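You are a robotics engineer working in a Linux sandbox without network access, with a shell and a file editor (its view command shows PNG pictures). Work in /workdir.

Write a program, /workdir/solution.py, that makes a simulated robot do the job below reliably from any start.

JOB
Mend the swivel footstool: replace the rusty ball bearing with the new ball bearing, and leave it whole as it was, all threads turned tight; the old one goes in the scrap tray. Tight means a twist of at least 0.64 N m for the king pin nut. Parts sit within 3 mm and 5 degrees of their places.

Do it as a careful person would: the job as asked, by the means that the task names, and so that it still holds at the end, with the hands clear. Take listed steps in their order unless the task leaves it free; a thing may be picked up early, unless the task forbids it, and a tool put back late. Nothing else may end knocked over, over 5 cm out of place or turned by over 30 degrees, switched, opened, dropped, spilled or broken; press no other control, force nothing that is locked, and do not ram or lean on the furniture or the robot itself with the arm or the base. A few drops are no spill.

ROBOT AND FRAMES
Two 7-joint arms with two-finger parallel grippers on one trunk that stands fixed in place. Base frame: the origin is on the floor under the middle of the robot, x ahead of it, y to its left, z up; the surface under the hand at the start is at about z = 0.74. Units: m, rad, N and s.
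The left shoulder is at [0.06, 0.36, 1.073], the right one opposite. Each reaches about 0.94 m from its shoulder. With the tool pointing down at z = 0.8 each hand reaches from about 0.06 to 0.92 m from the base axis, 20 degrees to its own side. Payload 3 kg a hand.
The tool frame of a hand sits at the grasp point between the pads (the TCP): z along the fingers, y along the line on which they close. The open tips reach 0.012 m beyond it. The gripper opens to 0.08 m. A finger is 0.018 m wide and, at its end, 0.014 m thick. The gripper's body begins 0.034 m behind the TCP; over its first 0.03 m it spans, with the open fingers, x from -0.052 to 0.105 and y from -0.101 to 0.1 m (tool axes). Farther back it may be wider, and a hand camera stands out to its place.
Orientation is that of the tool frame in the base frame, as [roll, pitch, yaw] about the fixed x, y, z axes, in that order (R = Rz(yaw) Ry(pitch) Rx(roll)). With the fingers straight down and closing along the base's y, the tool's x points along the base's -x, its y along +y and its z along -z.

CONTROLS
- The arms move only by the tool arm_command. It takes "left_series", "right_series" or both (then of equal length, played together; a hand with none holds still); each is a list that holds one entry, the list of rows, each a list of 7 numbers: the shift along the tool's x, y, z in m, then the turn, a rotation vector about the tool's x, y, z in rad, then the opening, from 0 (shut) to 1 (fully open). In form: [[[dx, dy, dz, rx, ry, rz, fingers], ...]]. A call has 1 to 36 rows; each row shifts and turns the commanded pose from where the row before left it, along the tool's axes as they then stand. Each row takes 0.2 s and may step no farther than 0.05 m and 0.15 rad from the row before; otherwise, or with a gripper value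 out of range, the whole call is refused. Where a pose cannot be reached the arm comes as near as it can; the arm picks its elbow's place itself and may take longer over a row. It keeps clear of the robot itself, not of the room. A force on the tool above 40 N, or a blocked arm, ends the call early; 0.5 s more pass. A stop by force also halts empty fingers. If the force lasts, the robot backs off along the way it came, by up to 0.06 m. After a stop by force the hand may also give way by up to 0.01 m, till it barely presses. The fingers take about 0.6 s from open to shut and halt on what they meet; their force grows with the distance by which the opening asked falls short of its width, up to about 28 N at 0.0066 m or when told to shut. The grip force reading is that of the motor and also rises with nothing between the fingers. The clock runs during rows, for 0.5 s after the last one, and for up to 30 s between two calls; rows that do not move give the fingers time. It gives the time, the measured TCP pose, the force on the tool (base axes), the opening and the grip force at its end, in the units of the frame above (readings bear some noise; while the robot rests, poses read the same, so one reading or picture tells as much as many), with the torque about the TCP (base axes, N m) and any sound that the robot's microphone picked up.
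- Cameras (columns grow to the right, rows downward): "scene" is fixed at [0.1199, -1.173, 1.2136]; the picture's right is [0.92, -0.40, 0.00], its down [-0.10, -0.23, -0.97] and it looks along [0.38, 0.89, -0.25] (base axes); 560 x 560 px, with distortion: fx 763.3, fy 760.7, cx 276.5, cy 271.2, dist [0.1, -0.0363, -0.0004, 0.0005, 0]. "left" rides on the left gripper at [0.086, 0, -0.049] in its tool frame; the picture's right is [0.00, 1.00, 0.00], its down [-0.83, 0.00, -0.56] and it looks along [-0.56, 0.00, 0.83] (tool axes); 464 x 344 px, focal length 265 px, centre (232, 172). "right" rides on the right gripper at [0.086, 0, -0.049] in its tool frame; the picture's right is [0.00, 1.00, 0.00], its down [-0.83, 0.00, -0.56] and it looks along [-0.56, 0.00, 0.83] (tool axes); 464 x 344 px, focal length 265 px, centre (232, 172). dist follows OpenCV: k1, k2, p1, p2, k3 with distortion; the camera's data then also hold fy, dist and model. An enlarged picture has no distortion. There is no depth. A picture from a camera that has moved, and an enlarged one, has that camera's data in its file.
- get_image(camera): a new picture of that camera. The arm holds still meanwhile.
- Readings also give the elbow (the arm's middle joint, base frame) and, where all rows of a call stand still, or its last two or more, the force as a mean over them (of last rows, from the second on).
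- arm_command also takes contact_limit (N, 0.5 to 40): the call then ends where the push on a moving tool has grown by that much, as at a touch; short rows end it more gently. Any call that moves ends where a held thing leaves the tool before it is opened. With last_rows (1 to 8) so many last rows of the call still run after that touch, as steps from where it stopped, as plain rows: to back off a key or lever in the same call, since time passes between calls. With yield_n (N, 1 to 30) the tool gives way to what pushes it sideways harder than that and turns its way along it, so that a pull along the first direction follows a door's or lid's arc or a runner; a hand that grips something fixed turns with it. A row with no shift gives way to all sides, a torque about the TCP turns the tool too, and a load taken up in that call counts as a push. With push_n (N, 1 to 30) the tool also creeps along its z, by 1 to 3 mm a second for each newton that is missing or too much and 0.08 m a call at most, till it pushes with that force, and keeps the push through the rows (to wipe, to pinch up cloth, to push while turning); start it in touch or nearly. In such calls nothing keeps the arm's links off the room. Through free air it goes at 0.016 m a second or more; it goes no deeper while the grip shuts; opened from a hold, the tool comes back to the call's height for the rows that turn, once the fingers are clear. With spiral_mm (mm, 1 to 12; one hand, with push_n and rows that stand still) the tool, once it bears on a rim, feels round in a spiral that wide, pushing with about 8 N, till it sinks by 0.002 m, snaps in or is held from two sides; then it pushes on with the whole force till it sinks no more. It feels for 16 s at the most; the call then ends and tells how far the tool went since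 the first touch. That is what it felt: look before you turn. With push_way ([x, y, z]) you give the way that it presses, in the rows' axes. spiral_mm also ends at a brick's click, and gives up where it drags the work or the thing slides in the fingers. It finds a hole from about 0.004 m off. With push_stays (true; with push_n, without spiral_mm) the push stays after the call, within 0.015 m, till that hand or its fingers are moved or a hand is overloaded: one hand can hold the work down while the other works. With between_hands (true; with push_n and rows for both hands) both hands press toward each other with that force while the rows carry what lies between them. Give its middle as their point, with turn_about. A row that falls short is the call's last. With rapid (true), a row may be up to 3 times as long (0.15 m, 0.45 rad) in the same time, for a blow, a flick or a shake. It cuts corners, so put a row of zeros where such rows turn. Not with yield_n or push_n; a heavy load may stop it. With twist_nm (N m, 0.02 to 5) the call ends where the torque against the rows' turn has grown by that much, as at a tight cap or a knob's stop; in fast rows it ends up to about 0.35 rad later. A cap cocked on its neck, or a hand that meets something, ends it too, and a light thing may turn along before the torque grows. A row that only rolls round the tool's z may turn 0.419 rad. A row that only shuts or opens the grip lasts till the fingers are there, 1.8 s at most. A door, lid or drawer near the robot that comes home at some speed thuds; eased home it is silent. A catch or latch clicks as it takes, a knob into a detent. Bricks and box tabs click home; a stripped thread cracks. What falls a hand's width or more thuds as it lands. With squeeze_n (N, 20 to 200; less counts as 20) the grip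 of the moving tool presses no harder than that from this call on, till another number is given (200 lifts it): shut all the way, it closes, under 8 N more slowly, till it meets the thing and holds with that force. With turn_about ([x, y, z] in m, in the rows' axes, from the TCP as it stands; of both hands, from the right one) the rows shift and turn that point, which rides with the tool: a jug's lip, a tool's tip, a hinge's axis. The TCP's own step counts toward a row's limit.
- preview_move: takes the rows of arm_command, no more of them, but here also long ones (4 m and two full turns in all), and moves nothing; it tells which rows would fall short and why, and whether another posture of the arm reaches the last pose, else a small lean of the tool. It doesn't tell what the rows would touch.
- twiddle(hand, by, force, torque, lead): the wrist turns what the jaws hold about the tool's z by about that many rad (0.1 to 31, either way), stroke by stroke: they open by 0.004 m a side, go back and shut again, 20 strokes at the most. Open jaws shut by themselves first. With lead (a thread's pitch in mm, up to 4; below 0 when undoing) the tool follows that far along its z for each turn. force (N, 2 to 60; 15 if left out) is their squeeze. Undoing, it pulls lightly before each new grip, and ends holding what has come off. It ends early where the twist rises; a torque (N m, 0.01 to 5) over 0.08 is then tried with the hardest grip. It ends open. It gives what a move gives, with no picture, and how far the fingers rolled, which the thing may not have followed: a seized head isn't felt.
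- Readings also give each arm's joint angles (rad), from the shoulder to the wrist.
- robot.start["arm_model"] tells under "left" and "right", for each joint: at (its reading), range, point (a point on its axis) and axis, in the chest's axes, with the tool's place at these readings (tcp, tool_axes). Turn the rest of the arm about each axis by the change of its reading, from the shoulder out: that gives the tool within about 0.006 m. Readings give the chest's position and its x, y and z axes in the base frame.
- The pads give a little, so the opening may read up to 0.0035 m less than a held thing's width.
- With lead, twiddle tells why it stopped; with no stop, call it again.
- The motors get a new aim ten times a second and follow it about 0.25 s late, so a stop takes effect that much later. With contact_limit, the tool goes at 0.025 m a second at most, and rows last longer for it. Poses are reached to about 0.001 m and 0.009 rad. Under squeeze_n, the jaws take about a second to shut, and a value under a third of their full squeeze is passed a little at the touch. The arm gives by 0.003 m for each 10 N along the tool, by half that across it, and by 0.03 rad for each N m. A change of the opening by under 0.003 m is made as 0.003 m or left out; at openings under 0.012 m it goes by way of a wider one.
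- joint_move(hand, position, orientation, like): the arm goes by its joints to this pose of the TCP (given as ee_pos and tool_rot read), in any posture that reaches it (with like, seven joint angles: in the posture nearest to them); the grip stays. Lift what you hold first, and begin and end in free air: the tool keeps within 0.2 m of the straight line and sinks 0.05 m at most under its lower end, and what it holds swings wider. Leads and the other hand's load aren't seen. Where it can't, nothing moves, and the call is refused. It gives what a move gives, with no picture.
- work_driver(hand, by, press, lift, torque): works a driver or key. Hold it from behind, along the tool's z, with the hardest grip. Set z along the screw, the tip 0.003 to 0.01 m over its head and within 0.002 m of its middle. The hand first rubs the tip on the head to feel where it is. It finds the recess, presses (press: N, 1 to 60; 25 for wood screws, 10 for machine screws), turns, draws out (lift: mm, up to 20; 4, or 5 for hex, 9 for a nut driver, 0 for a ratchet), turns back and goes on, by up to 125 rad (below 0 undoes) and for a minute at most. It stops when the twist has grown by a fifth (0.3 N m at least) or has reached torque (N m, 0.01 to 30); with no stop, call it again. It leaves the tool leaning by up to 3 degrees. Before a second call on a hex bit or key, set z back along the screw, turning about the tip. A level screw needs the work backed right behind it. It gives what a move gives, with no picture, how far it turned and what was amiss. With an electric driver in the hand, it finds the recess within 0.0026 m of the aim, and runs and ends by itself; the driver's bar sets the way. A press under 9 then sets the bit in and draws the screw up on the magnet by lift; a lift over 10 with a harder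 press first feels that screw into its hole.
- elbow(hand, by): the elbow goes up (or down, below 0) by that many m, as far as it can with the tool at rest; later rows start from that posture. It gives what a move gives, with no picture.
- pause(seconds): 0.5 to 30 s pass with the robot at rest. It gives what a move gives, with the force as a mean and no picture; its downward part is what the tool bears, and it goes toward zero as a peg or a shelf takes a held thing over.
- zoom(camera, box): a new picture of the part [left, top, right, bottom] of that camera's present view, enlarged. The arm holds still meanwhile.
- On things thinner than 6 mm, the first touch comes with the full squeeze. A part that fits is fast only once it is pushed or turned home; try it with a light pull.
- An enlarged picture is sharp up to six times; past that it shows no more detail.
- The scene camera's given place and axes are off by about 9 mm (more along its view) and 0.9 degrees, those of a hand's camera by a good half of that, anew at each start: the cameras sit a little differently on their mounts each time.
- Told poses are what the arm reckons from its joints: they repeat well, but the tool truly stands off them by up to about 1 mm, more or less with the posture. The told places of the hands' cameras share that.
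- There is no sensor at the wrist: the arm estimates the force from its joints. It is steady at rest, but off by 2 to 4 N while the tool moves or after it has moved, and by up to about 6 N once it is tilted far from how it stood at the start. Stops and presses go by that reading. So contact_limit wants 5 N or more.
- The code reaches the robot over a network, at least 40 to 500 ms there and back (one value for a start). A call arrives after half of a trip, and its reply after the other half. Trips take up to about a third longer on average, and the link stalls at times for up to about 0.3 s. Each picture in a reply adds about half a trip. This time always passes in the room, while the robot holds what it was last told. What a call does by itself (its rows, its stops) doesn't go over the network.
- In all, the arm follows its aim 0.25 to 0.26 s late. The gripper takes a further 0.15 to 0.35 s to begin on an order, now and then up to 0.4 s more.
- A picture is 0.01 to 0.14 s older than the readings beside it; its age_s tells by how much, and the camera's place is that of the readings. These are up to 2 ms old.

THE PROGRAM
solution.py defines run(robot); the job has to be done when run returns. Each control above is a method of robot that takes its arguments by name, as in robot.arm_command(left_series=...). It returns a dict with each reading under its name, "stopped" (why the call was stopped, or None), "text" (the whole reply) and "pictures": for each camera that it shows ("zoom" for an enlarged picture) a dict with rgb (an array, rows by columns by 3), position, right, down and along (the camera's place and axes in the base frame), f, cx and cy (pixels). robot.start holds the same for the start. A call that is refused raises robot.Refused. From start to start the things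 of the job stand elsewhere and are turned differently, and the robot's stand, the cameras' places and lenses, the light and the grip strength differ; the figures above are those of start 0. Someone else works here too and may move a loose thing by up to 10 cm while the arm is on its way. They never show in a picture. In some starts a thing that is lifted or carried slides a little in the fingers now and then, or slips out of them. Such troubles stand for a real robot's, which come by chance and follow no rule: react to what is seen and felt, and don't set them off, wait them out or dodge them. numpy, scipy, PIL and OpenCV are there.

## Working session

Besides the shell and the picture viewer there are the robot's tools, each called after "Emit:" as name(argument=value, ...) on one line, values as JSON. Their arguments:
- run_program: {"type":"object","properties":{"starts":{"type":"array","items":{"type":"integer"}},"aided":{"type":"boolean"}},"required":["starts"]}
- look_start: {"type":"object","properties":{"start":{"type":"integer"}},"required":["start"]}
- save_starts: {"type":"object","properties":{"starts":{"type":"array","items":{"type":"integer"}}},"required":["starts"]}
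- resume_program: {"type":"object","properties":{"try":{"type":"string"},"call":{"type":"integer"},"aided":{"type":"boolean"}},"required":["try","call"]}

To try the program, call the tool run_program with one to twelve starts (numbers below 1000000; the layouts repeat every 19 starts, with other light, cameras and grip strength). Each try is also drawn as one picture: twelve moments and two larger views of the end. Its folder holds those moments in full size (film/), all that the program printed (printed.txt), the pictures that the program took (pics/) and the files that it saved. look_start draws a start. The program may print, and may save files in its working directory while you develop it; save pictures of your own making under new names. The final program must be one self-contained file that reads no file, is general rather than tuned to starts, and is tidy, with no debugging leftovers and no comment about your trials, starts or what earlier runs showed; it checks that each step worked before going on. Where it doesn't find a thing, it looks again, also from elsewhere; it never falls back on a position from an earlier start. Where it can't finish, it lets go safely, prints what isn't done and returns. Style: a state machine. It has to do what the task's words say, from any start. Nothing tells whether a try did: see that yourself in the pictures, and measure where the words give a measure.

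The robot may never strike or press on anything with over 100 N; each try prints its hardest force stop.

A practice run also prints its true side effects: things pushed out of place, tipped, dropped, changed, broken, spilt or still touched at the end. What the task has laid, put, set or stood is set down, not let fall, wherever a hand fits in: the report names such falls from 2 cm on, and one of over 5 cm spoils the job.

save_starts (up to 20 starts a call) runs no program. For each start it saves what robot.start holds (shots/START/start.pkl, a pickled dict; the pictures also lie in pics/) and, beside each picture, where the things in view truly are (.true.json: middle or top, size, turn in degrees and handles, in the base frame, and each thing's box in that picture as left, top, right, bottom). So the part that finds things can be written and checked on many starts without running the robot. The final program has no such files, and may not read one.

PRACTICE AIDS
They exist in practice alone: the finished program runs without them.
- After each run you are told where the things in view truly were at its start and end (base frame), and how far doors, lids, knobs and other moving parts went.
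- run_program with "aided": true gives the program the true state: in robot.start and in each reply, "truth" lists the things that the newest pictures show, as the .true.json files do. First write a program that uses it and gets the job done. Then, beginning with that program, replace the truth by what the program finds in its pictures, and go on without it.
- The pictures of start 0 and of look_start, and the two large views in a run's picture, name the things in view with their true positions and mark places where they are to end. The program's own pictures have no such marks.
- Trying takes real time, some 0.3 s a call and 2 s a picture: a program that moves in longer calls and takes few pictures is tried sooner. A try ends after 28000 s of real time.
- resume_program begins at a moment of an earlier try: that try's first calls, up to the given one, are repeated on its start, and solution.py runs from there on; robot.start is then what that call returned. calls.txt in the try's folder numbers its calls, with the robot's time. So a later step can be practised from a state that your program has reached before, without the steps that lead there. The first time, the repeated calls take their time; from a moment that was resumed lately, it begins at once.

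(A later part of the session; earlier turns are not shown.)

View /tmp/a.png

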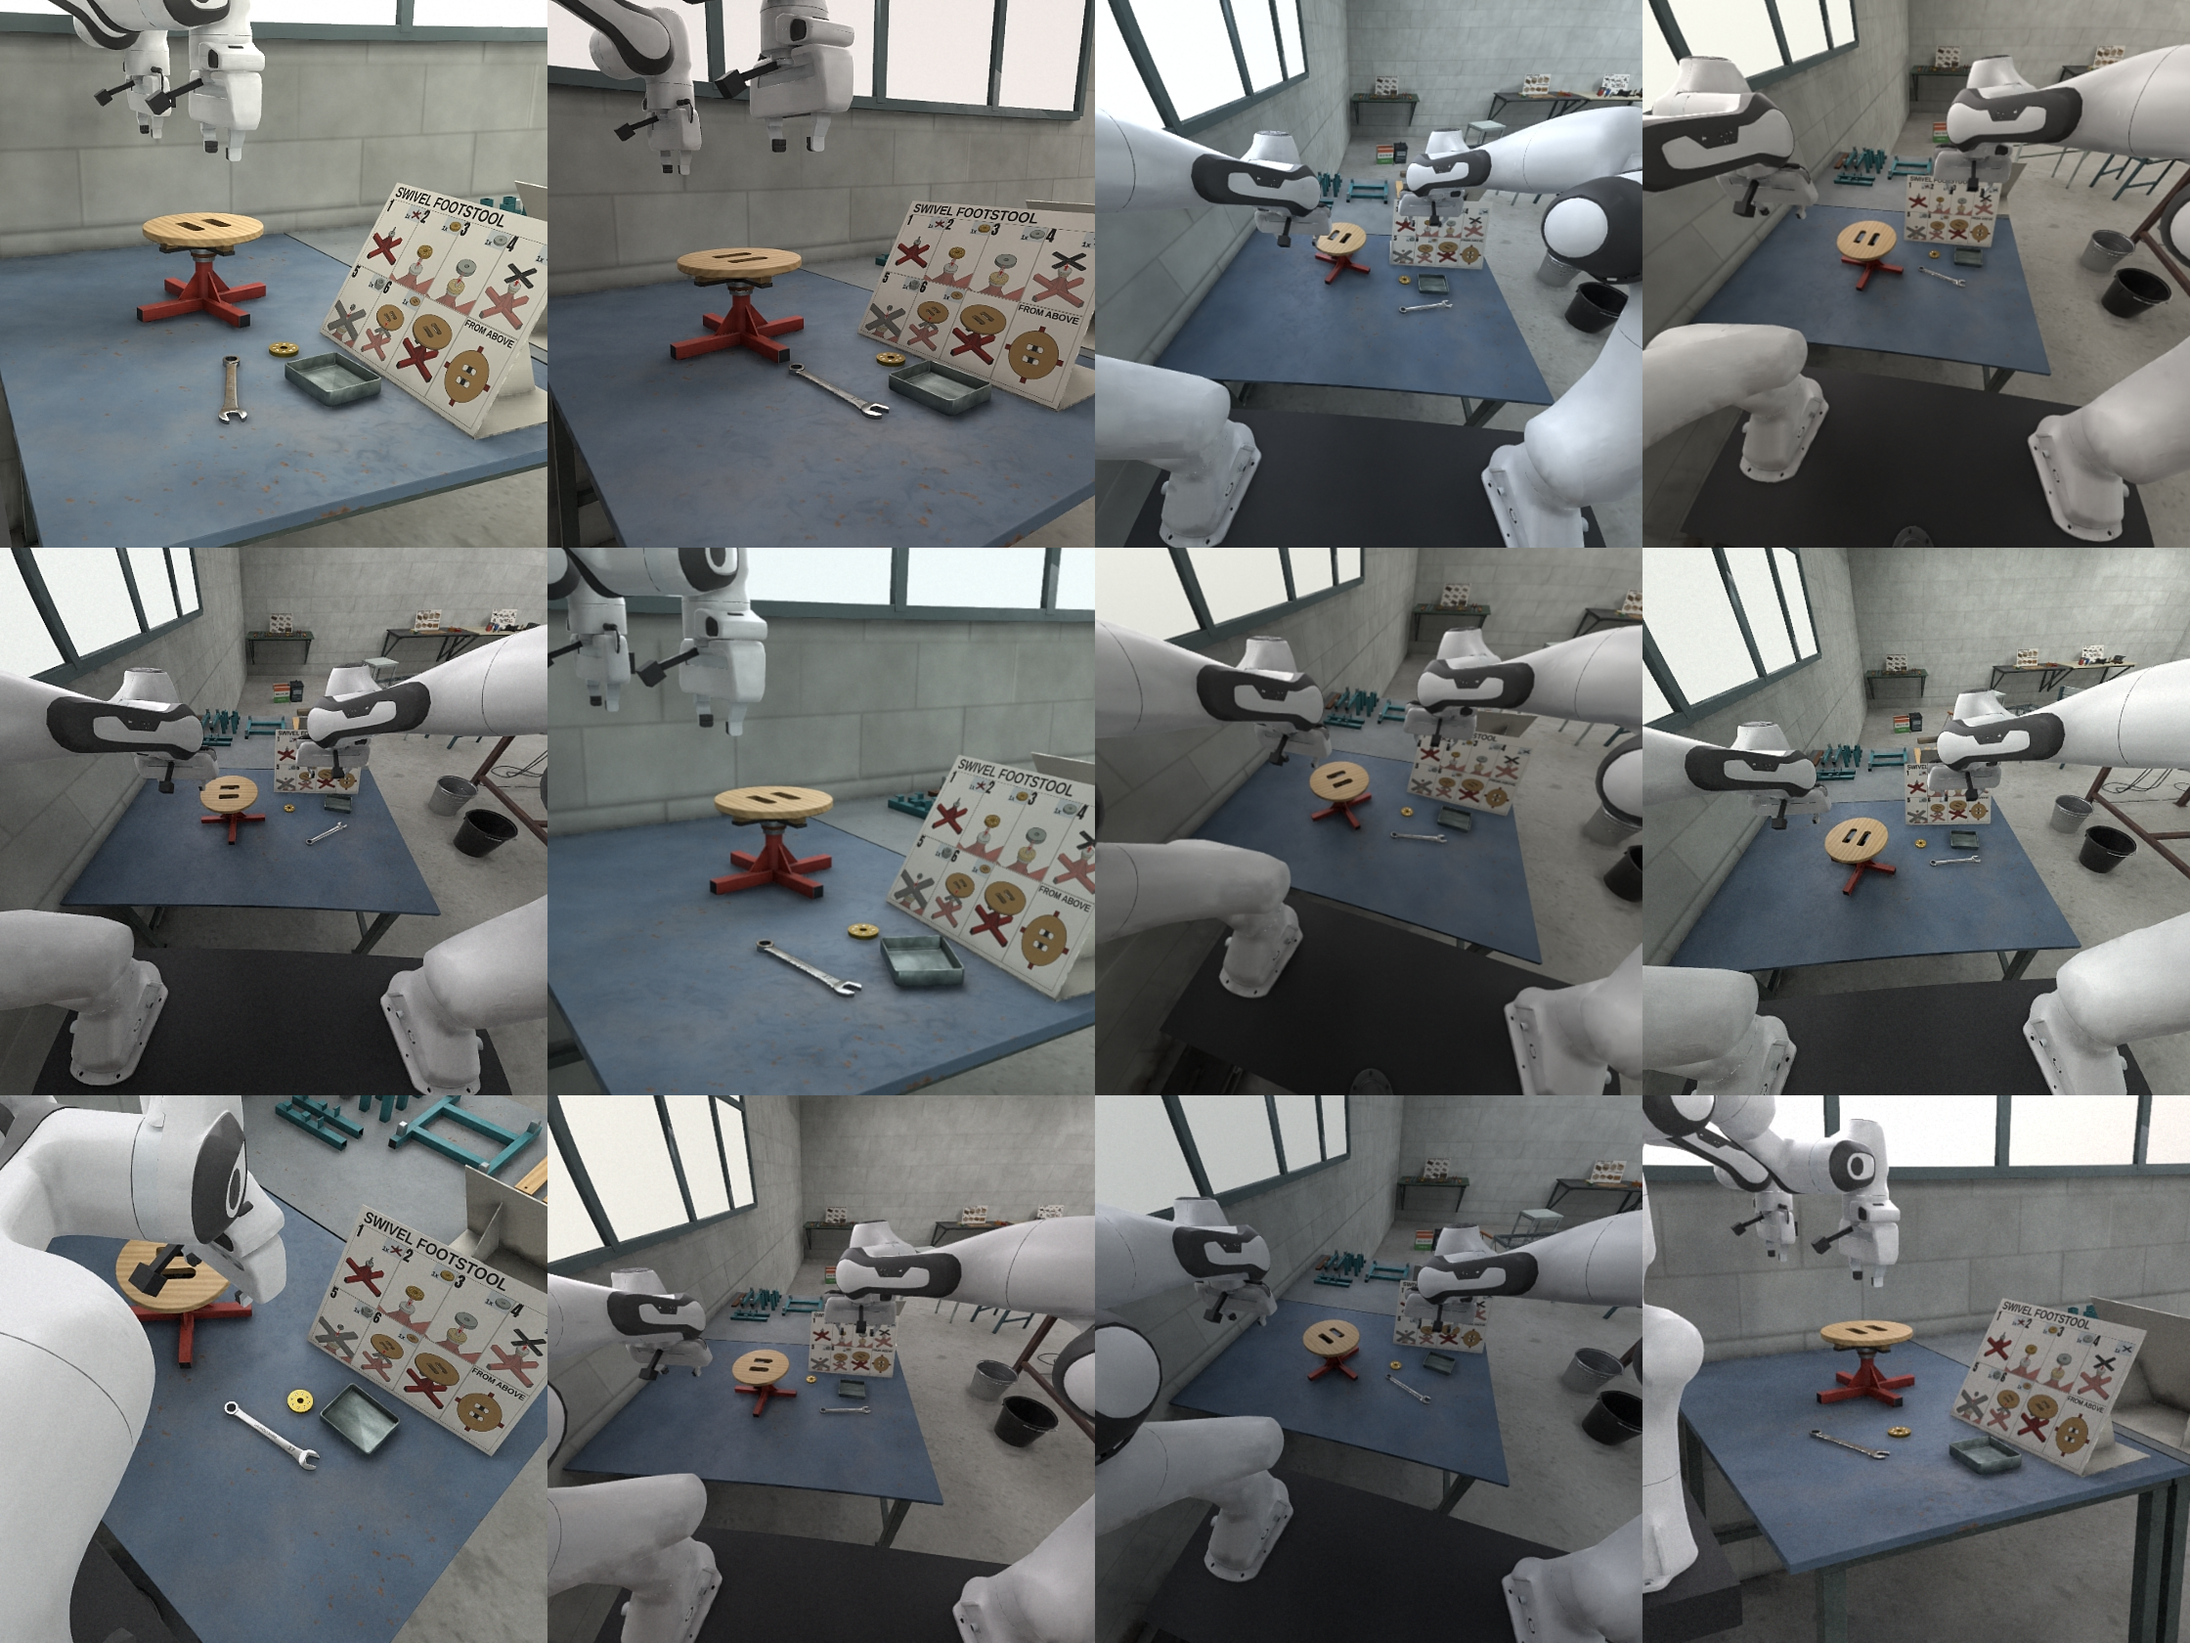

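View /tmp/b.png

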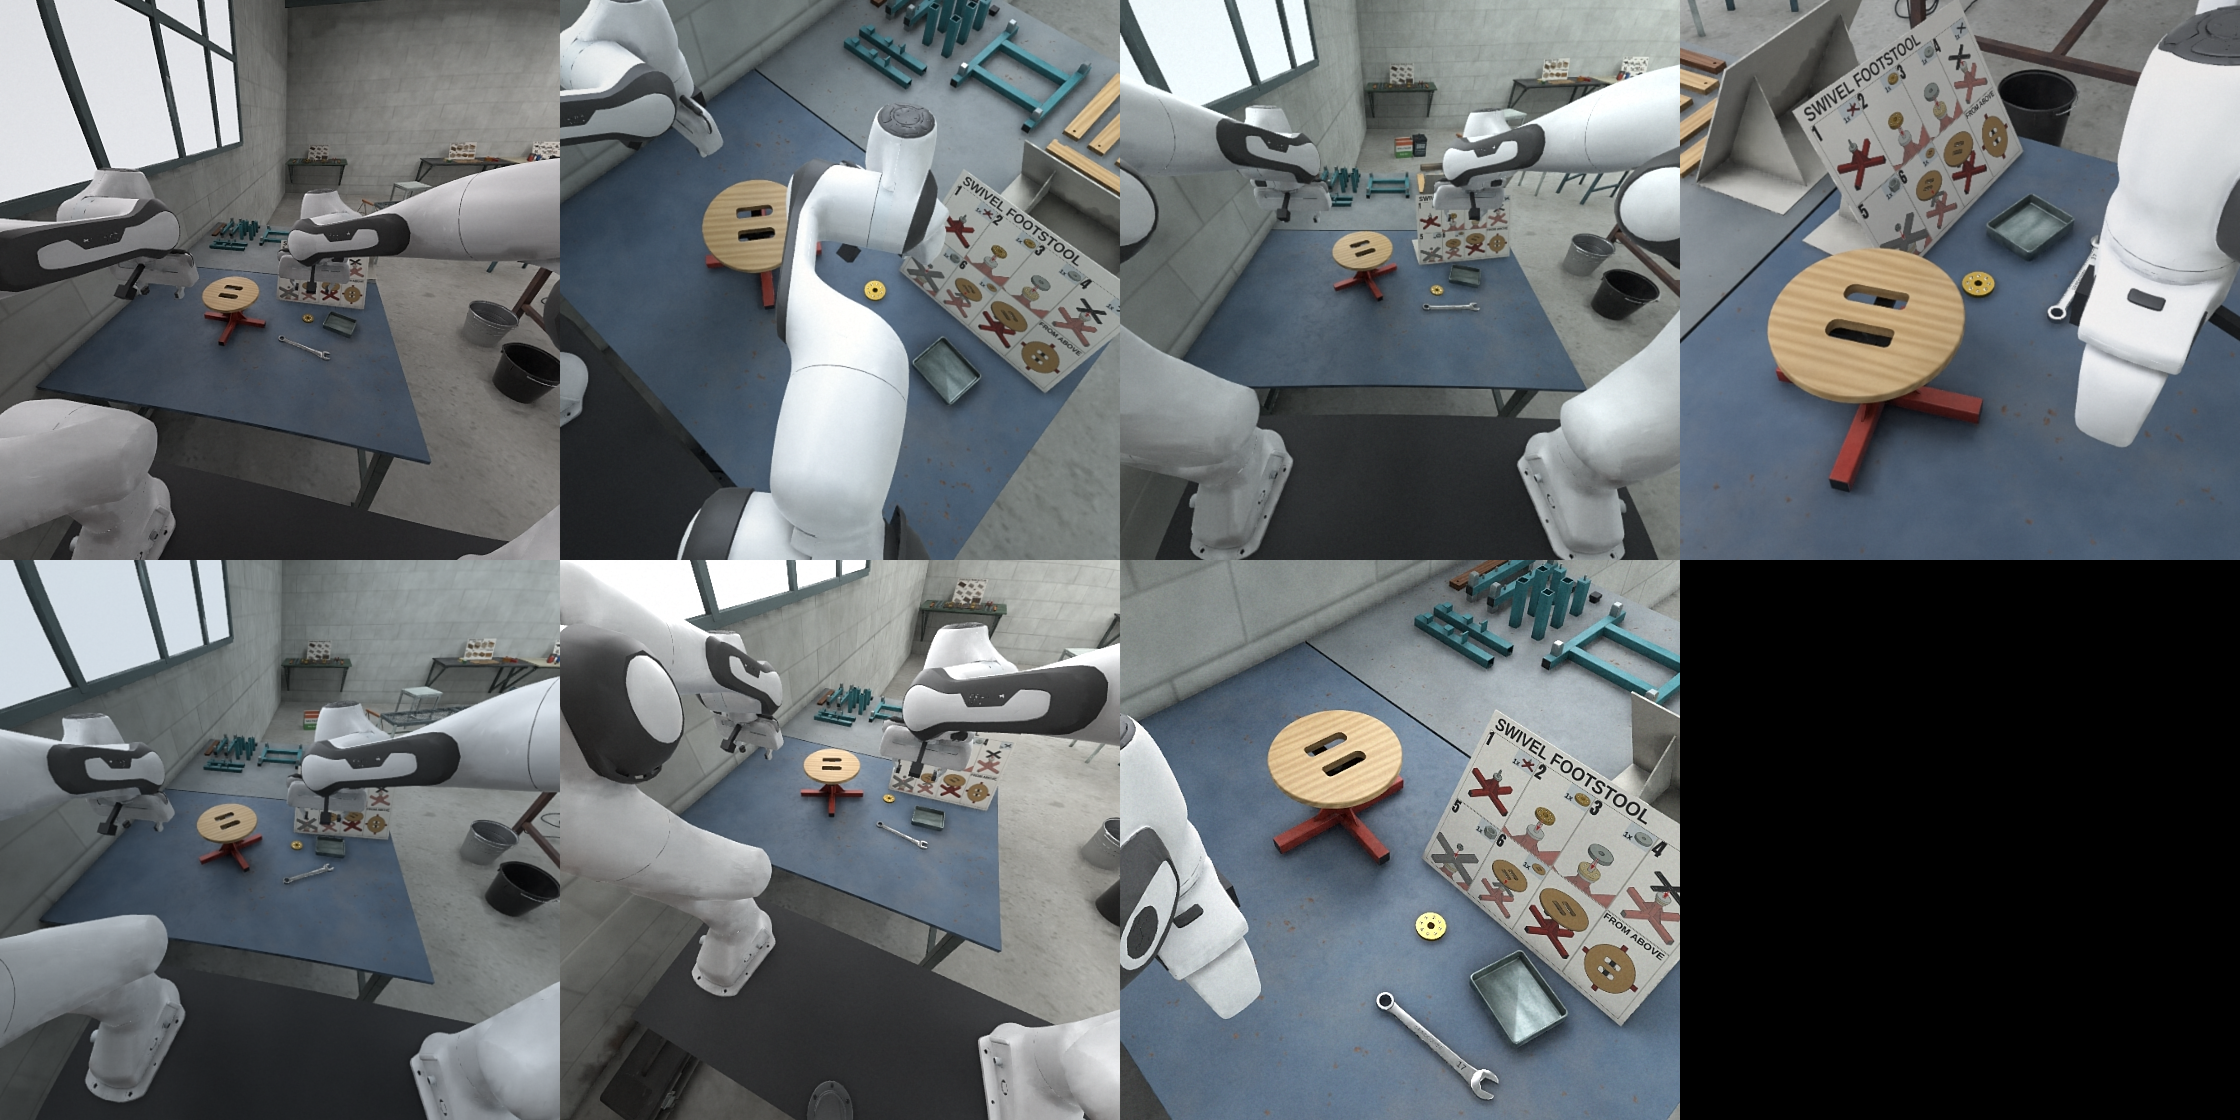

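```bash
cd /workdir; cat > solution.py <<'EOF'
from PIL import Image
def run(robot):
    for i,b in enumerate([[310,180,560,450],[130,200,280,350],[160,225,255,320],[205,340,305,440],[380,190,500,310],[320,270,440,390],[400,300,530,430],[440,200,560,320]]):
        r=robot.zoom(camera='scene',box=b)
        p=r['pictures']['zoom']
        print({k:(v.shape if k=='rgb' else v) for k,v in p.items()})
        print(r['text'])
    print(r.keys())
    print(r.get('truth'))
    print(dir(robot))
EOF
```

```text
(no output)
```

Emit:
run_program(starts=[0], aided=true)

```text
start 0: the program ran to its end; ended at 5 s after 8 calls; force stops 0; side effects: none; picture: runs/002_start0/film.png
truly, at the start (base frame, m): footstool base middle [0.582, 0.161, 0.812], turned -78.0 degrees; new ball bearing middle [0.629, -0.108, 0.745], turned -116.0 degrees; bearing ring middle [0.582, 0.161, 0.862], turned -78.0 degrees; seat cross middle [0.582, 0.161, 0.871], turned -78.0 degrees; round wooden seat middle [0.582, 0.161, 0.886], turned -78.0 degrees; rusty ball bearing middle [0.582, 0.161, 0.853], turned -78.0 degrees; swivel scrap top [0.64, -0.254, 0.744], turned -83.0 degrees; spanner middle [0.495, -0.21, 0.745], turned -111.0 degrees; scrap tray middle [0.64, -0.254, 0.752], turned -83.0 degrees; leaflet middle [0.823, -0.259, 0.873], turned -89.0 degrees
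truly, at the end (base frame, m): footstool base middle [0.582, 0.161, 0.812], turned -78.0 degrees; new ball bearing middle [0.629, -0.108, 0.745], turned -116.0 degrees; bearing ring middle [0.582, 0.161, 0.862], turned -78.0 degrees; seat cross middle [0.582, 0.161, 0.871], turned -78.0 degrees; round wooden seat middle [0.582, 0.161, 0.886], turned -78.0 degrees; rusty ball bearing middle [0.582, 0.161, 0.853], turned -78.0 degrees; swivel scrap top [0.64, -0.254, 0.744], turned -83.0 degrees; spanner middle [0.495, -0.21, 0.745], turned -111.0 degrees; scrap tray middle [0.64, -0.254, 0.752], turned -83.0 degrees; leaflet middle [0.823, -0.259, 0.873], turned -89.0 degrees
own': array([-0.0973, -0.226 , -0.9693]), 'along': array([ 0.3835,  0.8902, -0.246 ]), 'f': 3295.9, 'cx': -526.2, 'cy': -123.8, 'age_s': 0.025, 'rgb': (560, 560, 3)}
4.32 times; it has an f, cx and cy of its own
{'position': array([ 0.1199, -1.173 ,  1.2136]), 'right': array([ 0.9184, -0.3956,  0.    ]), 'down': array([-0.0973, -0.226 , -0.9693]), 'along': array([ 0.3835,  0.8902, -0.246 ]), 'f': 3569.2, 'cx': -754.4, 'cy': 331.9, 'age_s': 0.043, 'rgb': (560, 560, 3)}
4.68 times; it has an f, cx and cy of its own
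dict_keys(['stopped', 'text', '4.68 times; it has an f, cx and cy of its own', 'truth', 'pictures'])
[{'name': 'footstool base', 'centre': [0.582, 0.161, 0.812], 'size': [0.28, 0.28, 0.145], 'yaw': -78.0, 'tilt': 0, 'foot_top_z': [0.74, 0.884]}, {'name': 'new ball bearing', 'centre': [0.629, -0.108, 0.745], 'size': [0.05, 0.05, 0.01], 'yaw': -116.0, 'tilt': 0, 'foot_top_z': [0.74, 0.75]}, {'name': 'bearing ring', 'centre': [0.582, 0.161, 0.862], 'size': [0.056, 0.056, 0.009], 'yaw': -78.0, 'tilt': 0, 'foot_top_z': [0.858, 0.867]}, {'name': 'seat cross', 'centre': [0.582, 0.161, 0.871], 'size': [0.18, 0.18, 0.008], 'yaw': -78.0, 'tilt': 0, 'foot_top_z': [0.867, 0.875]}, {'name': 'round wooden seat', 'centre': [0.582, 0.161, 0.886], 'size': [0.23, 0.23, 0.046], 'yaw': -78.0, 'tilt': 0, 'foot_top_z': [0.863, 0.909]}, {'name': 'rusty ball bearing', 'centre': [0.582, 0.161, 0.853], 'size': [0.05, 0.05, 0.01], 'yaw': -78.0, 'tilt': 0, 'foot_top_z': [0.848, 0.858]}, {'name': 'swivel scrap', 'top': [0.64, -0.254, 0.744], 'size': [0.114, 0.094], 'yaw': -83.0}, {'name': 'spanner', 'centre': [0.495, -0.21, 0.745], 'size': [0.215, 0.039, 0.011], 'yaw': -111.0, 'tilt': 1, 'foot_top_z': [0.738, 0.752], 'handles': [[0.494, -0.211, 0.745]]}, {'name': 'scrap tray', 'centre': [0.64, -0.254, 0.752], 'size': [0.12, 0.1, 0.025], 'yaw': -83.0, 'tilt': 0, 'foot_top_z': [0.74, 0.765]}, {'name': 'leaflet', 'centre': [0.823, -0.259, 0.873], 'size': [0.42, 0.193, 0.265], 'yaw': -89.0, 'tilt': 0, 'foot_top_z': [0.74, 1.005]}]
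['Refused', '__class__', '__delattr__', '__dict__', '__dir__', '__doc__', '__eq__', '__firstlineno__', '__format__', '__ge__', '__getattr__', '__getattribute__', '__getstate__', '__gt__', '__hash__', '__init__', '__init_subclass__', '__le__', '__lt__', '__module__', '__ne__', '__new__', '__reduce__', '__reduce_ex__', '__repr__', '__setattr__', '__sizeof__', '__static_attributes__', '__str__', '__subclasshook__', '__weakref__', '_answer', '_n', 'start']
```

```bash
cd /workdir; ls runs/002_start0 runs/002_start0/pics; cat runs/002_start0/calls.txt; cat > mont.py <<'EOF'
import sys
from PIL import Image, ImageDraw
import os
out=sys.argv[1]; cols=int(sys.argv[2]); fs=sys.argv[3:]
sc=float(os.environ.get('SC','1'))
ims=[Image.open(f).convert('RGB') for f in fs]
ims=[i.resize((int(i.width*sc),int(i.height*sc)),Image.LANCZOS) for i in ims]
w=max(i.width for i in ims);h=max(i.height for i in ims)
rows=(len(ims)+cols-1)//cols
W=Image.new('RGB',(w*cols,h*rows))
for k,i in enumerate(ims):
    W.paste(i,(w*(k%cols),h*(k//cols)))
    ImageDraw.Draw(W).text((w*(k%cols)+3,h*(k//cols)+3),'/'.join(fs[k].split('/')[-3::2]),fill=(255,255,0))
W.save(out)
EOF
python3 mont.py /tmp/a.png 3 $(ls runs/002_start0/pics/*zoom*.png | head -6)
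```

```text
runs/002_start0:
calls.txt
film
film.png
pics
printed.txt
solution.py

runs/002_start0/pics:
000_left.json
000_left.png
000_right.json
000_right.png
000_scene.json
000_scene.png
001_zoom.json
001_zoom.png
002_zoom.json
002_zoom.png
003_zoom.json
003_zoom.png
004_zoom.json
004_zoom.png
005_zoom.json
005_zoom.png
006_zoom.json
006_zoom.png
007_zoom.json
007_zoom.png
008_zoom.json
008_zoom.png
1 0.3 s zoom
2 0.9 s zoom
3 1.5 s zoom
4 2.2 s zoom
5 2.9 s zoom
6 3.5 s zoom
7 4.2 s zoom
8 4.8 s zoom
```

View /tmp/a.png

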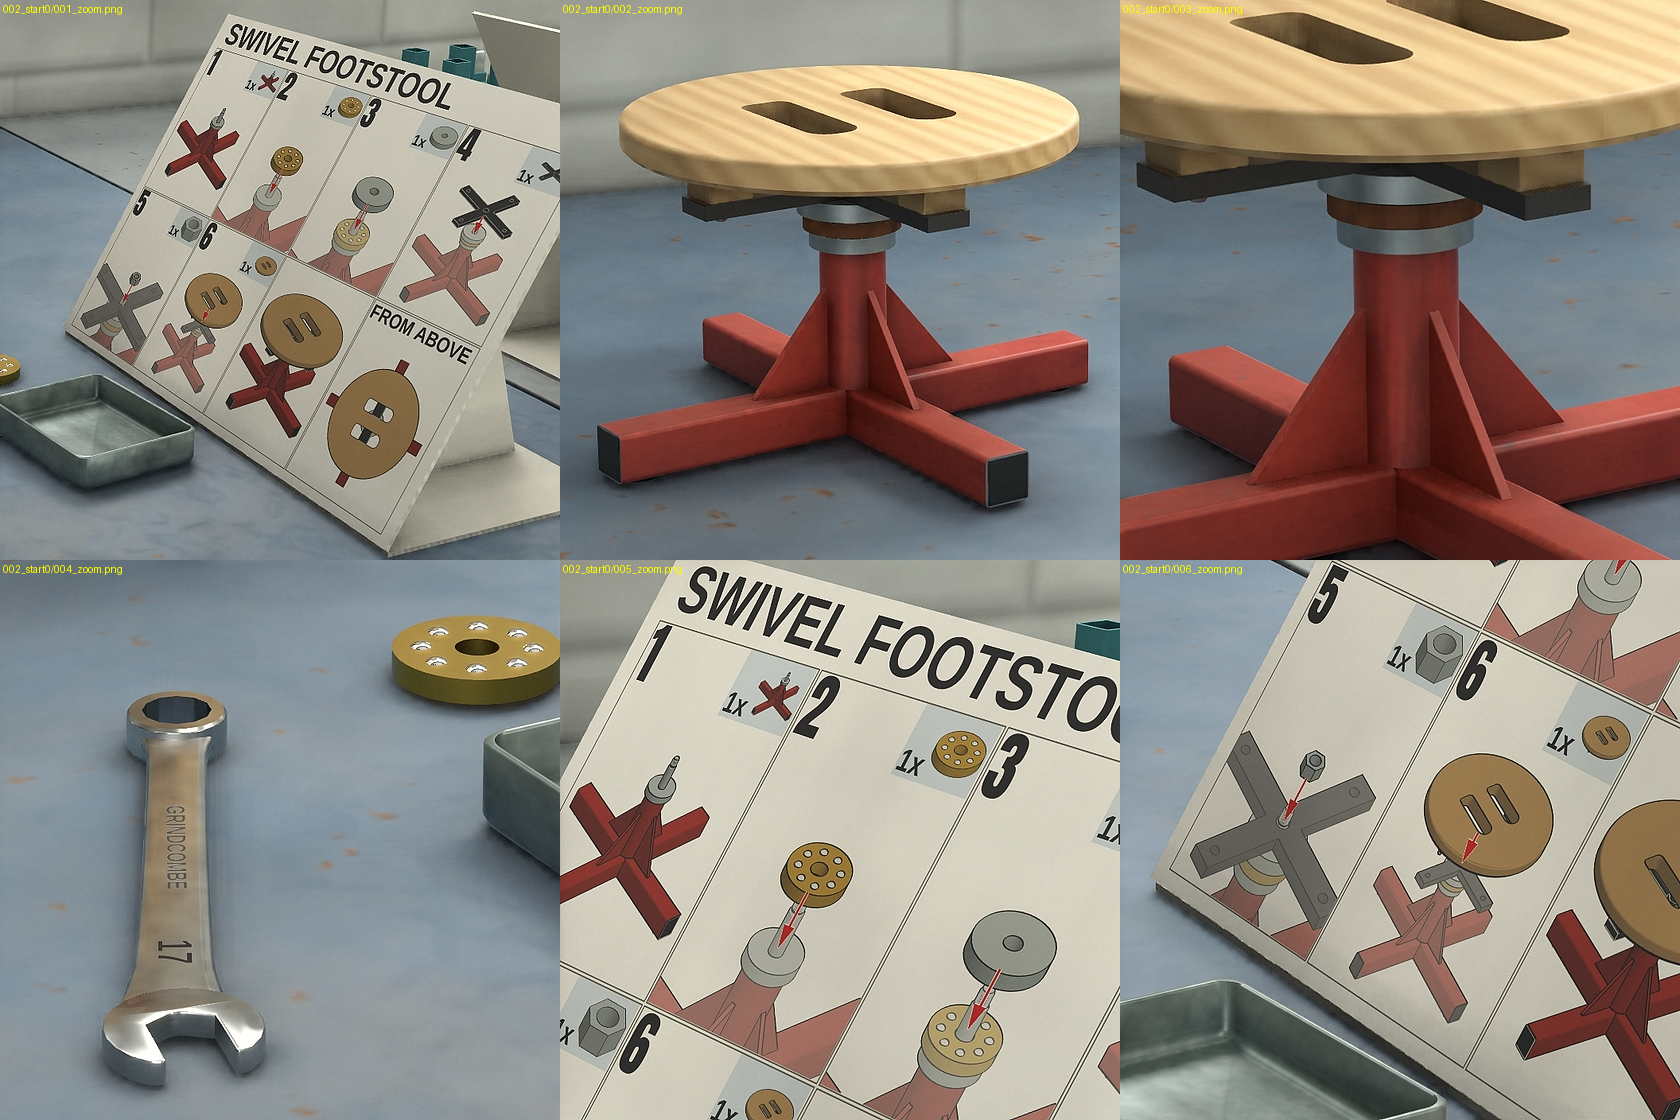

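```bash
cd /workdir; mkdir -p dev; cat > dev/lib0.py <<'EOF'
import numpy as np, math
from scipy.spatial.transform import Rotation as Rot
np.set_printoptions(precision=4, suppress=True, linewidth=200)
def down(yaw, lean=0.0):
    return Rot.from_euler('xyz',[math.pi,0,yaw+math.pi])*Rot.from_rotvec([0,lean,0])
class Arm:
    def __init__(s, robot, hand):
        s.r=robot; s.h=hand; s.last=robot.start; s.open=1.0; s.read(robot.start)
    def read(s, rep):
        s.last=rep
        s.p=np.array(rep[s.h+'_ee_pos']); s.R=Rot.from_euler('xyz',rep[s.h+'_tool_rot'])
        s.F=np.array(rep[s.h+'_contact_force']); s.T=np.array(rep[s.h+'_ft_torque']); s.w=rep[s.h+'_gripper_width']; s.g=rep[s.h+'_grip_force']
        return rep
    def yaw(s):
        y=s.R.apply([0,1,0]); return math.atan2(y[1],y[0])-math.pi/2
    def show(s,tag=''):
        print(tag,'t',s.last.get('time'),'p',s.p,'yaw %.2f'%math.degrees(s.yaw()),'z',s.R.apply([0,0,1])[:2],'F',s.F,'T',s.T,'w',s.w,'g',s.g,'stop',s.last['stopped'], 'q',s.last.get(s.h+'_joint angles'))
    def cmd(s, rows, **kw):
        return s.read(s.r.arm_command(**{s.h+'_series':[[list(map(float,r)) for r in rows]]},**kw))
    def rows(s,p,R,op,step=0.04,turn=0.14,p0=None,R0=None):
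        p0=s.p if p0 is None else p0; R0=s.R if R0 is None else R0
        d=np.array(p)-p0; rv=(R0.inv()*R).as_rotvec()
        n=max(1,math.ceil(np.linalg.norm(d)/step),math.ceil(np.linalg.norm(rv)/turn))
        out=[]
        for i in range(n):
            Ri=R0*Rot.from_rotvec(rv*i/n)
            out.append([*Ri.inv().apply(d/n),*(rv/n),op])
        return out
    def go(s,p,R=None,op=None,step=0.04,turn=0.14,**kw):
        if op is not None: s.open=op
        R=s.R if R is None else R
        rows=s.rows(p,R,s.open,step,turn)
        while rows:
            rep=s.cmd(rows[:36],**kw); rows=rows[36:]
            if rep['stopped']: break
        return rep
    def grip(s,op,**kw):
        s.open=op
        return s.cmd([[0,0,0,0,0,0,op]]*2,**kw)
def truth(rep,name):
    for t in rep.get('truth',[]):
        if t['name']==name: return t
EOF
cat > dev/e1.py <<'EOF'
def run(robot):
    L=Arm(robot,'left')
    t=truth(robot.start,'round wooden seat'); c=np.array(t['centre']); yaw=math.radians(t['yaw'])
    r=L.go([c[0],c[1],1.08],down(0)); print(r['text']); print(r.keys(), r['pictures'].keys()); L.show()
    robot.get_image(camera='left')
    r=L.go([c[0],c[1],1.08],down(yaw)); L.show()
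    r=robot.get_image(camera='left'); print(r['text'], r.keys())
    r=L.go([c[0],c[1],1.0],down(yaw)); L.show()
    robot.get_image(camera='left')
    r=L.go([c[0],c[1],1.0],down(yaw+math.pi/2)); L.show()
    robot.get_image(camera='left')
    robot.zoom(camera='left',box=[116,120,348,292])
    print(robot.preview_move(left_series=[[[0,0,0,0,0,1,1],[0,0.6,0,0,0,0,1],[-0.6,0,0,0,0,0,1]]]))
EOF
cat dev/lib0.py dev/e1.py > solution.py
```

```text
(no output)
```

Emit:
run_program(starts=[0], aided=true)

```text
start 0: the program ran to its end; ended at 13 s after 10 calls; force stops 0; side effects: none; picture: runs/003_start0/film.png
truly, at the start (base frame, m): footstool base middle [0.582, 0.161, 0.812], turned -78.0 degrees; new ball bearing middle [0.629, -0.108, 0.745], turned -116.0 degrees; bearing ring middle [0.582, 0.161, 0.862], turned -78.0 degrees; seat cross middle [0.582, 0.161, 0.871], turned -78.0 degrees; round wooden seat middle [0.582, 0.161, 0.886], turned -78.0 degrees; rusty ball bearing middle [0.582, 0.161, 0.853], turned -78.0 degrees; swivel scrap top [0.64, -0.254, 0.744], turned -83.0 degrees; spanner middle [0.495, -0.21, 0.745], turned -111.0 degrees; scrap tray middle [0.64, -0.254, 0.752], turned -83.0 degrees; leaflet middle [0.823, -0.259, 0.873], turned -89.0 degrees
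truly, at the end (base frame, m): footstool base middle [0.582, 0.161, 0.812], turned -78.0 degrees; new ball bearing middle [0.629, -0.108, 0.745], turned -116.0 degrees; bearing ring middle [0.582, 0.161, 0.862], turned -78.0 degrees; seat cross middle [0.582, 0.161, 0.871], turned -78.0 degrees; round wooden seat middle [0.582, 0.161, 0.886], turned -78.0 degrees; king pin nut middle [0.582, 0.161, 0.88], turned -78.0 degrees; rusty ball bearing middle [0.582, 0.161, 0.853], turned -78.0 degrees; swivel scrap top [0.64, -0.254, 0.744], turned -83.0 degrees; spanner middle [0.495, -0.21, 0.745], turned -111.0 degrees; scrap tray middle [0.64, -0.254, 0.752], turned -83.0 degrees; leaflet middle [0.823, -0.259, 0.873], turned -89.0 degrees
792] yaw -78.18 z [ 0.003  -0.0065] F [-0.1 -1.2  0.2] T [ 0.08 -0.01  0.11] w 0.0799 g 0.1 stop None q [0.134, 0.024, 0.23, 2.019, -0.002, 1.093, -1.0]
taken dict_keys(['stopped', 'text', 'taken', 'truth', 'pictures'])
 t 7.4 p [0.5817 0.1618 1.0011] yaw -78.07 z [-0.0009  0.007 ] F [-1.1 -0.7 -0.9] T [ 0.1  -0.08 -0.05] w 0.0799 g 0.1 stop None q [0.14, 0.113, 0.23, 2.119, -0.038, 0.916, -0.972]
 t 11.4 p [0.5824 0.1603 0.9996] yaw 12.30 z [-0.0019 -0.0008] F [-1.8 -0.2  0.2] T [ 0.08 -0.02 -0.14] w 0.0799 g 0.0 stop None q [0.22, 0.115, 0.147, 2.119, -0.021, 0.909, 0.595]
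{'stopped': None, 'text': 'left hand would fall short: row 2, 3 (row 2: the arm is stretched; short by 0.22 m and 0.0 rad; no clear posture reaches the last pose from here)', 'left hand would fall short': 'row 2, 3 (row 2: the arm is stretched; short by 0.22 m and 0.0 rad; no clear posture reaches the last pose from here)', 'truth': [{'name': 'footstool base', 'centre': [0.582, 0.161, 0.812], 'size': [0.28, 0.28, 0.145], 'yaw': -78.0, 'tilt': 0, 'foot_top_z': [0.74, 0.884]}, {'name': 'new ball bearing', 'centre': [0.629, -0.108, 0.745], 'size': [0.05, 0.05, 0.01], 'yaw': -116.0, 'tilt': 0, 'foot_top_z': [0.74, 0.75]}, {'name': 'bearing ring', 'centre': [0.582, 0.161, 0.862], 'size': [0.056, 0.056, 0.009], 'yaw': -78.0, 'tilt': 0, 'foot_top_z': [0.858, 0.867]}, {'name': 'seat cross', 'centre': [0.582, 0.161, 0.871], 'size': [0.18, 0.18, 0.008], 'yaw': -78.0, 'tilt': 0, 'foot_top_z': [0.867, 0.875]}, {'name': 'round wooden seat', 'centre': [0.582, 0.161, 0.886], 'size': [0.23, 0.23, 0.046], 'yaw': -78.0, 'tilt': 0, 'foot_top_z': [0.863, 0.909]}, {'name': 'king pin nut', 'centre': [0.582, 0.161, 0.88], 'size': [0.017, 0.02, 0.008], 'yaw': -78.0, 'tilt': 0, 'foot_top_z': [0.876, 0.884]}, {'name': 'rusty ball bearing', 'centre': [0.582, 0.161, 0.853], 'size': [0.05, 0.05, 0.01], 'yaw': -78.0, 'tilt': 0, 'foot_top_z': [0.848, 0.858]}, {'name': 'swivel scrap', 'top': [0.64, -0.254, 0.744], 'size': [0.114, 0.094], 'yaw': -83.0}, {'name': 'spanner', 'centre': [0.495, -0.21, 0.745], 'size': [0.215, 0.039, 0.011], 'yaw': -111.0, 'tilt': 1, 'foot_top_z': [0.738, 0.752], 'handles': [[0.494, -0.211, 0.745]]}, {'name': 'scrap tray', 'centre': [0.64, -0.254, 0.752], 'size': [0.12, 0.1, 0.025], 'yaw': -83.0, 'tilt': 0, 'foot_top_z': [0.74, 0.765]}, {'name': 'leaflet', 'centre': [0.823, -0.259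, 0.873], 'size': [0.42, 0.193, 0.265], 'yaw': -89.0, 'tilt': 0, 'foot_top_z': [0.74, 1.005]}], 'pictures': {}}
```

```bash
cd /workdir; d=$(ls -d runs/* | tail -1); cut -c1-700 $d/printed.txt; ls $d/pics; cat $d/calls.txt
```

```text
time: 2.0
left_ee_pos: [0.5821, 0.1611, 1.0806]
left_tool_rot: [3.14, -0.002, -3.138]
left_contact_force: [-1.1, 0.7, -1.6]
left_ft_torque: [0.03, -0.07, -0.2]
left_gripper_width: 0.0799
left_grip_force: 0.1
left_joint angles: [0.148, 0.028, 0.218, 2.009, -0.009, 1.107, 0.374]
left_elbow: [0.1459, 0.329, 1.3871]
right_ee_pos: [0.5114, -0.1329, 1.0907]
right_tool_rot: [-3.142, 0.001, 3.14]
right_contact_force: [-1.1, 0.4, 0.5]
right_ft_torque: [-0.09, -0.19, -0.01]
right_gripper_width: 0.0799
right_grip_force: 0.1
right_joint angles: [0.36, -0.141, 0.101, 2.18, 0.016, 1.101, 0.456]
right_elbow: [0.091, -0.3391, 1.3969]
left joints allow a turn about the tool's z of: [4.014, -1.571]
chest position: [-0.0001, 0.0001, 1.073]
chest axes: [[1.0, 0.0, 0.0001], [0.0, 1.0, -0.0001], [-0.0001, 0.0001, 1.0]]
dict_keys(['stopped', 'text', 'time', 'left_ee_pos', 'left_tool_rot', 'left_contact_force', 'left_ft_torque', 'left_gripper_width', 'left_grip_force', 'left_joint angles', 'left_elbow', 'right_ee_pos', 'right_tool_rot', 'right_contact_force', 'right_ft_torque', 'right_gripper_width', 'right_grip_force', 'right_joint angles', 'right_elbow', "left joints allow a turn about the tool's z of", 'chest position', 'chest axes', 'truth', 'pictures']) dict_keys([])
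 t 2.0 p [0.5821 0.1611 1.0806] yaw 0.21 z [-0.002   0.0016] F [-1.1  0.7 -1.6] T [ 0.03 -0.07 -0.2 ] w 0.0799 g 0.1 stop None q [0.148, 0.028, 0.218, 2.009, -0.009, 1.107, 0.374]
 t 5.5 p [0.5821 0.1609 1.0792] yaw -78.18 z [ 0.003  -0.0065] F [-0.1 -1.2  0.2] T [ 0.08 -0.01  0.11] w 0.0799 g 0.1 stop None q [0.134, 0.024, 0.23, 2.019, -0.002, 1.093, -1.0]
taken dict_keys(['stopped', 'text', 'taken', 'truth', 'pictures'])
 t 7.4 p [0.5817 0.1618 1.0011] yaw -78.07 z [-0.0009  0.007 ] F [-1.1 -0.7 -0.9] T [ 0.1  -0.08 -0.05] w 0.0799 g 0.1 stop None q [0.14, 0.113, 0.23, 2.119, -0.038, 0.916, -0.972]
 t 11.4 p [0.5824 0.1603 0.9996] yaw 12.30 z [-0.0019 -0.0008] F [-1.8 -0.2  0.2] T [ 0.08 -0.02 -0.14] w 0.0799 g 0.0 stop None q [0.22, 0.115, 0.147, 2.119, -0.021, 0.909, 0.595]
{'stopped': None, 'text': 'left hand would fall short: row 2, 3 (row 2: the arm is stretched; short by 0.22 m and 0.0 rad; no clear posture reaches the last pose from here)', 'left hand would fall short': 'row 2, 3 (row 2: the arm is stretched; short by 0.22 m and 0.0 rad; no clear posture reaches the last pose from here)', 'truth': [{'name': 'footstool base', 'centre': [0.582, 0.161, 0.812], 'size': [0.28, 0.28, 0.145], 'yaw': -78.0, 'tilt': 0, 'foot_top_z': [0.74, 0.884]}, {'name': 'new ball bearing', 'centre': [0.629, -0.108, 0.745], 'size': [0.05, 0.05, 0.01], 'yaw': -116.0, 'tilt': 0, 'foot_top_z': [0.74, 0.75]}, {'name': 'bearing ring', 'centre': [0.582, 0.161, 0.862], 'size': [0.056, 
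000_left.json
000_left.png
000_right.json
000_right.png
000_scene.json
000_scene.png
002_left.json
002_left.png
005_left.json
005_left.png
007_left.json
007_left.png
010_left.json
010_left.png
011_zoom.json
011_zoom.png
1 2.0 s arm_command
2 2.4 s get_image
3 5.5 s arm_command
4 5.9 s get_image
5 7.4 s arm_command
6 7.9 s get_image
7 11.4 s arm_command
8 11.8 s get_image
9 12.4 s zoom
10 13.0 s preview_move
```

```bash
cd /workdir; d=$(ls -d runs/* | tail -1); python3 mont.py /tmp/a.png 3 $d/pics/00[257]_left.png $d/pics/01*.png; cat $d/pics/011_zoom.json
```

```text
{"position": [0.4998, 0.1436, 1.0488], "right": [-0.2082, 0.9782, 0.001], "down": [0.8089, 0.1716, 0.5623], "along": [0.5499, 0.1178, -0.8269], "f": 529.2, "cx": 232.0, "cy": 104.0, "age_s": 0.029}
```

View /tmp/a.png

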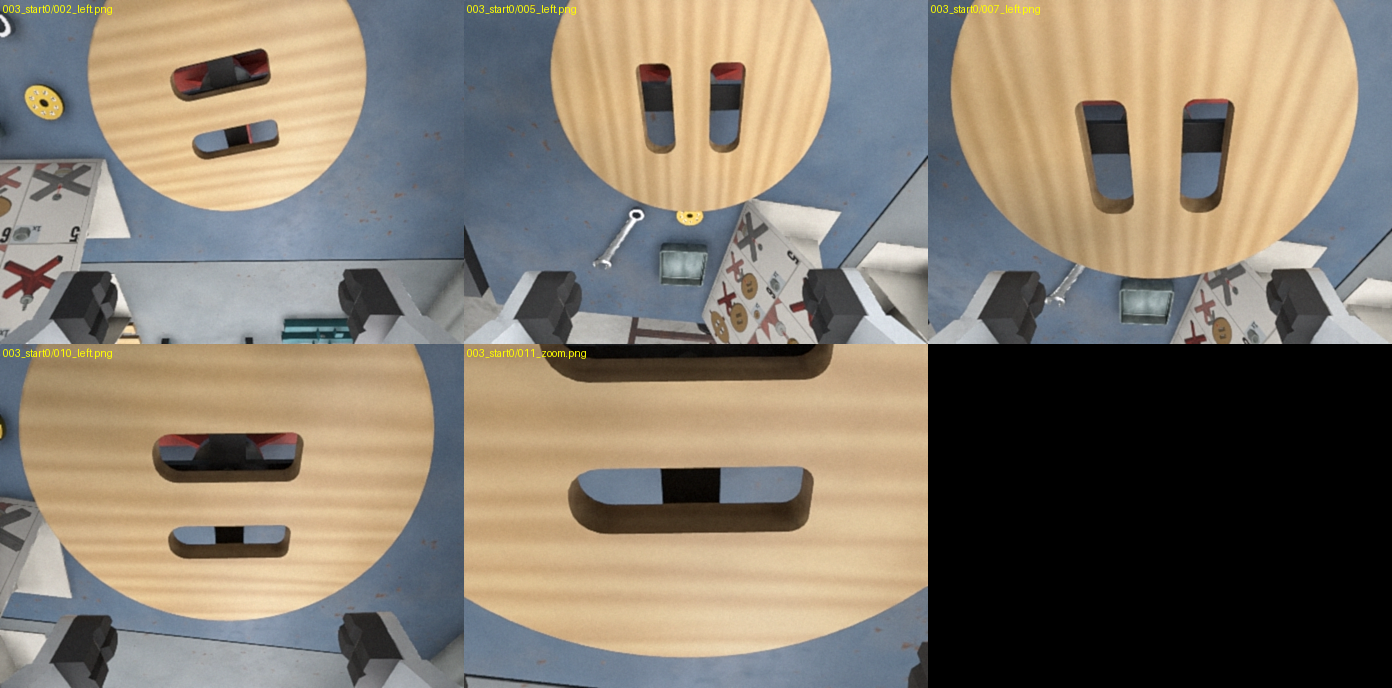

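```bash
cd /workdir; cat > dev/vt.py <<'EOF'
import numpy as np, json, cv2, math
from PIL import Image
def load(path):
    p=json.load(open(path.replace('.png','.json')))
    p={k:(np.array(v) if isinstance(v,list) else v) for k,v in p.items()}
    p['rgb']=np.array(Image.open(path).convert('RGB')); return p
def proj(p,X):
    d=np.asarray(X,float)-p['position']; z=d@p['along']
    x=d@p['right']/z; y=d@p['down']/z
    if 'dist' in p:
        k1,k2,p1,p2,k3=p['dist']; r2=x*x+y*y; k=1+k1*r2+k2*r2*r2+k3*r2**3
        x,y=x*k+2*p1*x*y+p2*(r2+2*x*x), y*k+p1*(r2+2*y*y)+2*p2*x*y
    return np.stack([p['cx']+p['f']*x,p['cy']+p.get('fy',p['f'])*y],-1)
def rect(p,c,yaw,half,res):
    n=int(2*half/res); a=(np.arange(n)-(n-1)/2)*res
    U,V=np.meshgrid(a,-a)
    cs,sn=math.cos(yaw),math.sin(yaw)
    X=np.stack([c[0]+U*cs-V*sn,c[1]+U*sn+V*cs,np.full_like(U,c[2])],-1)
    uv=proj(p,X).astype(np.float32)-0.5
    return cv2.remap(p['rgb'],uv[...,0],uv[...,1],cv2.INTER_CUBIC)
def grid(im,res,step=0.01):
    im=im.copy(); n=im.shape[0]
    k=int(n*res/2/step)
    for i in range(-k,k+1):
        for j in range(-k,k+1):
            cv2.circle(im,(int(round((n-1)/2+i*step/res)),int(round((n-1)/2+j*step/res))),1,(255,0,255) if (i and j) else (0,255,0),-1)
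    return im
EOF
python3 -c "
import sys; sys.path.insert(0,'dev')
from vt import *
ims=[grid(rect(load(f'runs/003_start0/pics/{k}_left.png'),[0.582,0.161,0.909],math.radians(-78),0.125,0.0004),0.0004) for k in ['007','010']]
Image.fromarray(np.hstack(ims)).save('/tmp/a.png')"
```

```text
(no output)
```

View /tmp/a.png

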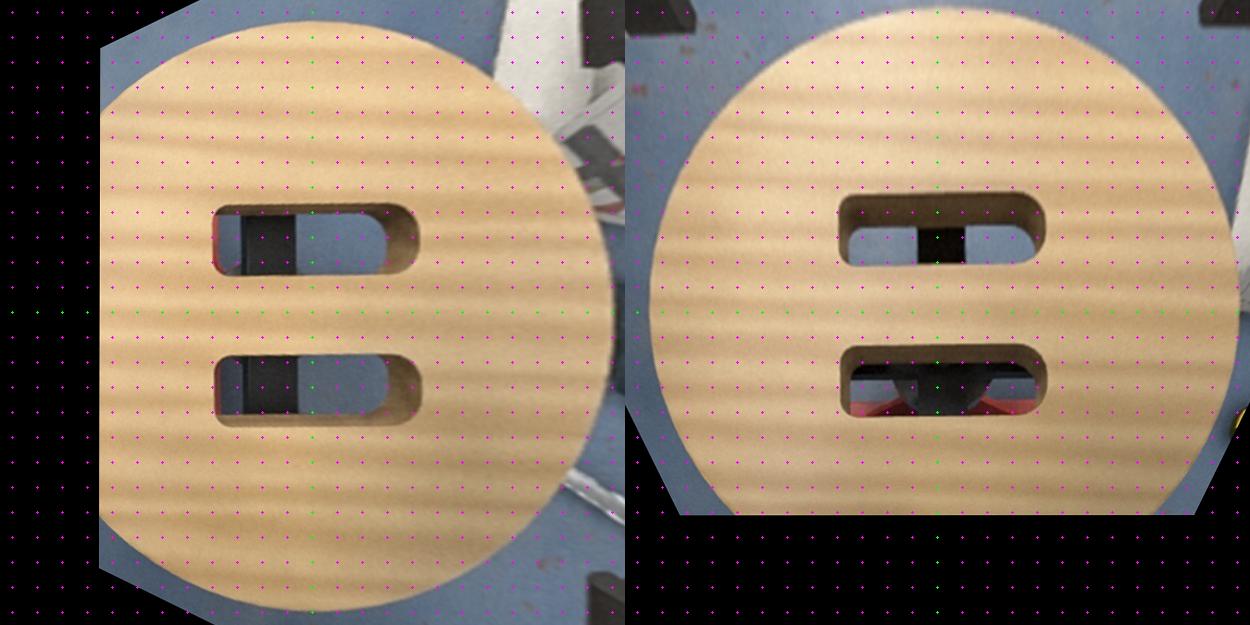

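```bash
cd /workdir; python3 -c "
import sys,pickle; sys.path.insert(0,'dev')
from vt import *
ims=[]
for s in [2,3,4,6,7,9,10,12,14,16,17,11]:
    d=pickle.load(open(f'shots/{s}/start.pkl','rb'))
    im=rect(d['pictures']['scene'],[0.6,0.1,0.74],-math.pi/2,0.9,0.004)
    im=grid(im,0.004,0.1); cv2.putText(im,str(s),(5,20),0,0.7,(255,255,0),2)
    ims.append(im)
Image.fromarray(np.vstack([np.hstack(ims[i:i+4]) for i in (0,4,8)])).save('/tmp/a.png')"
```

```text
(no output)
```

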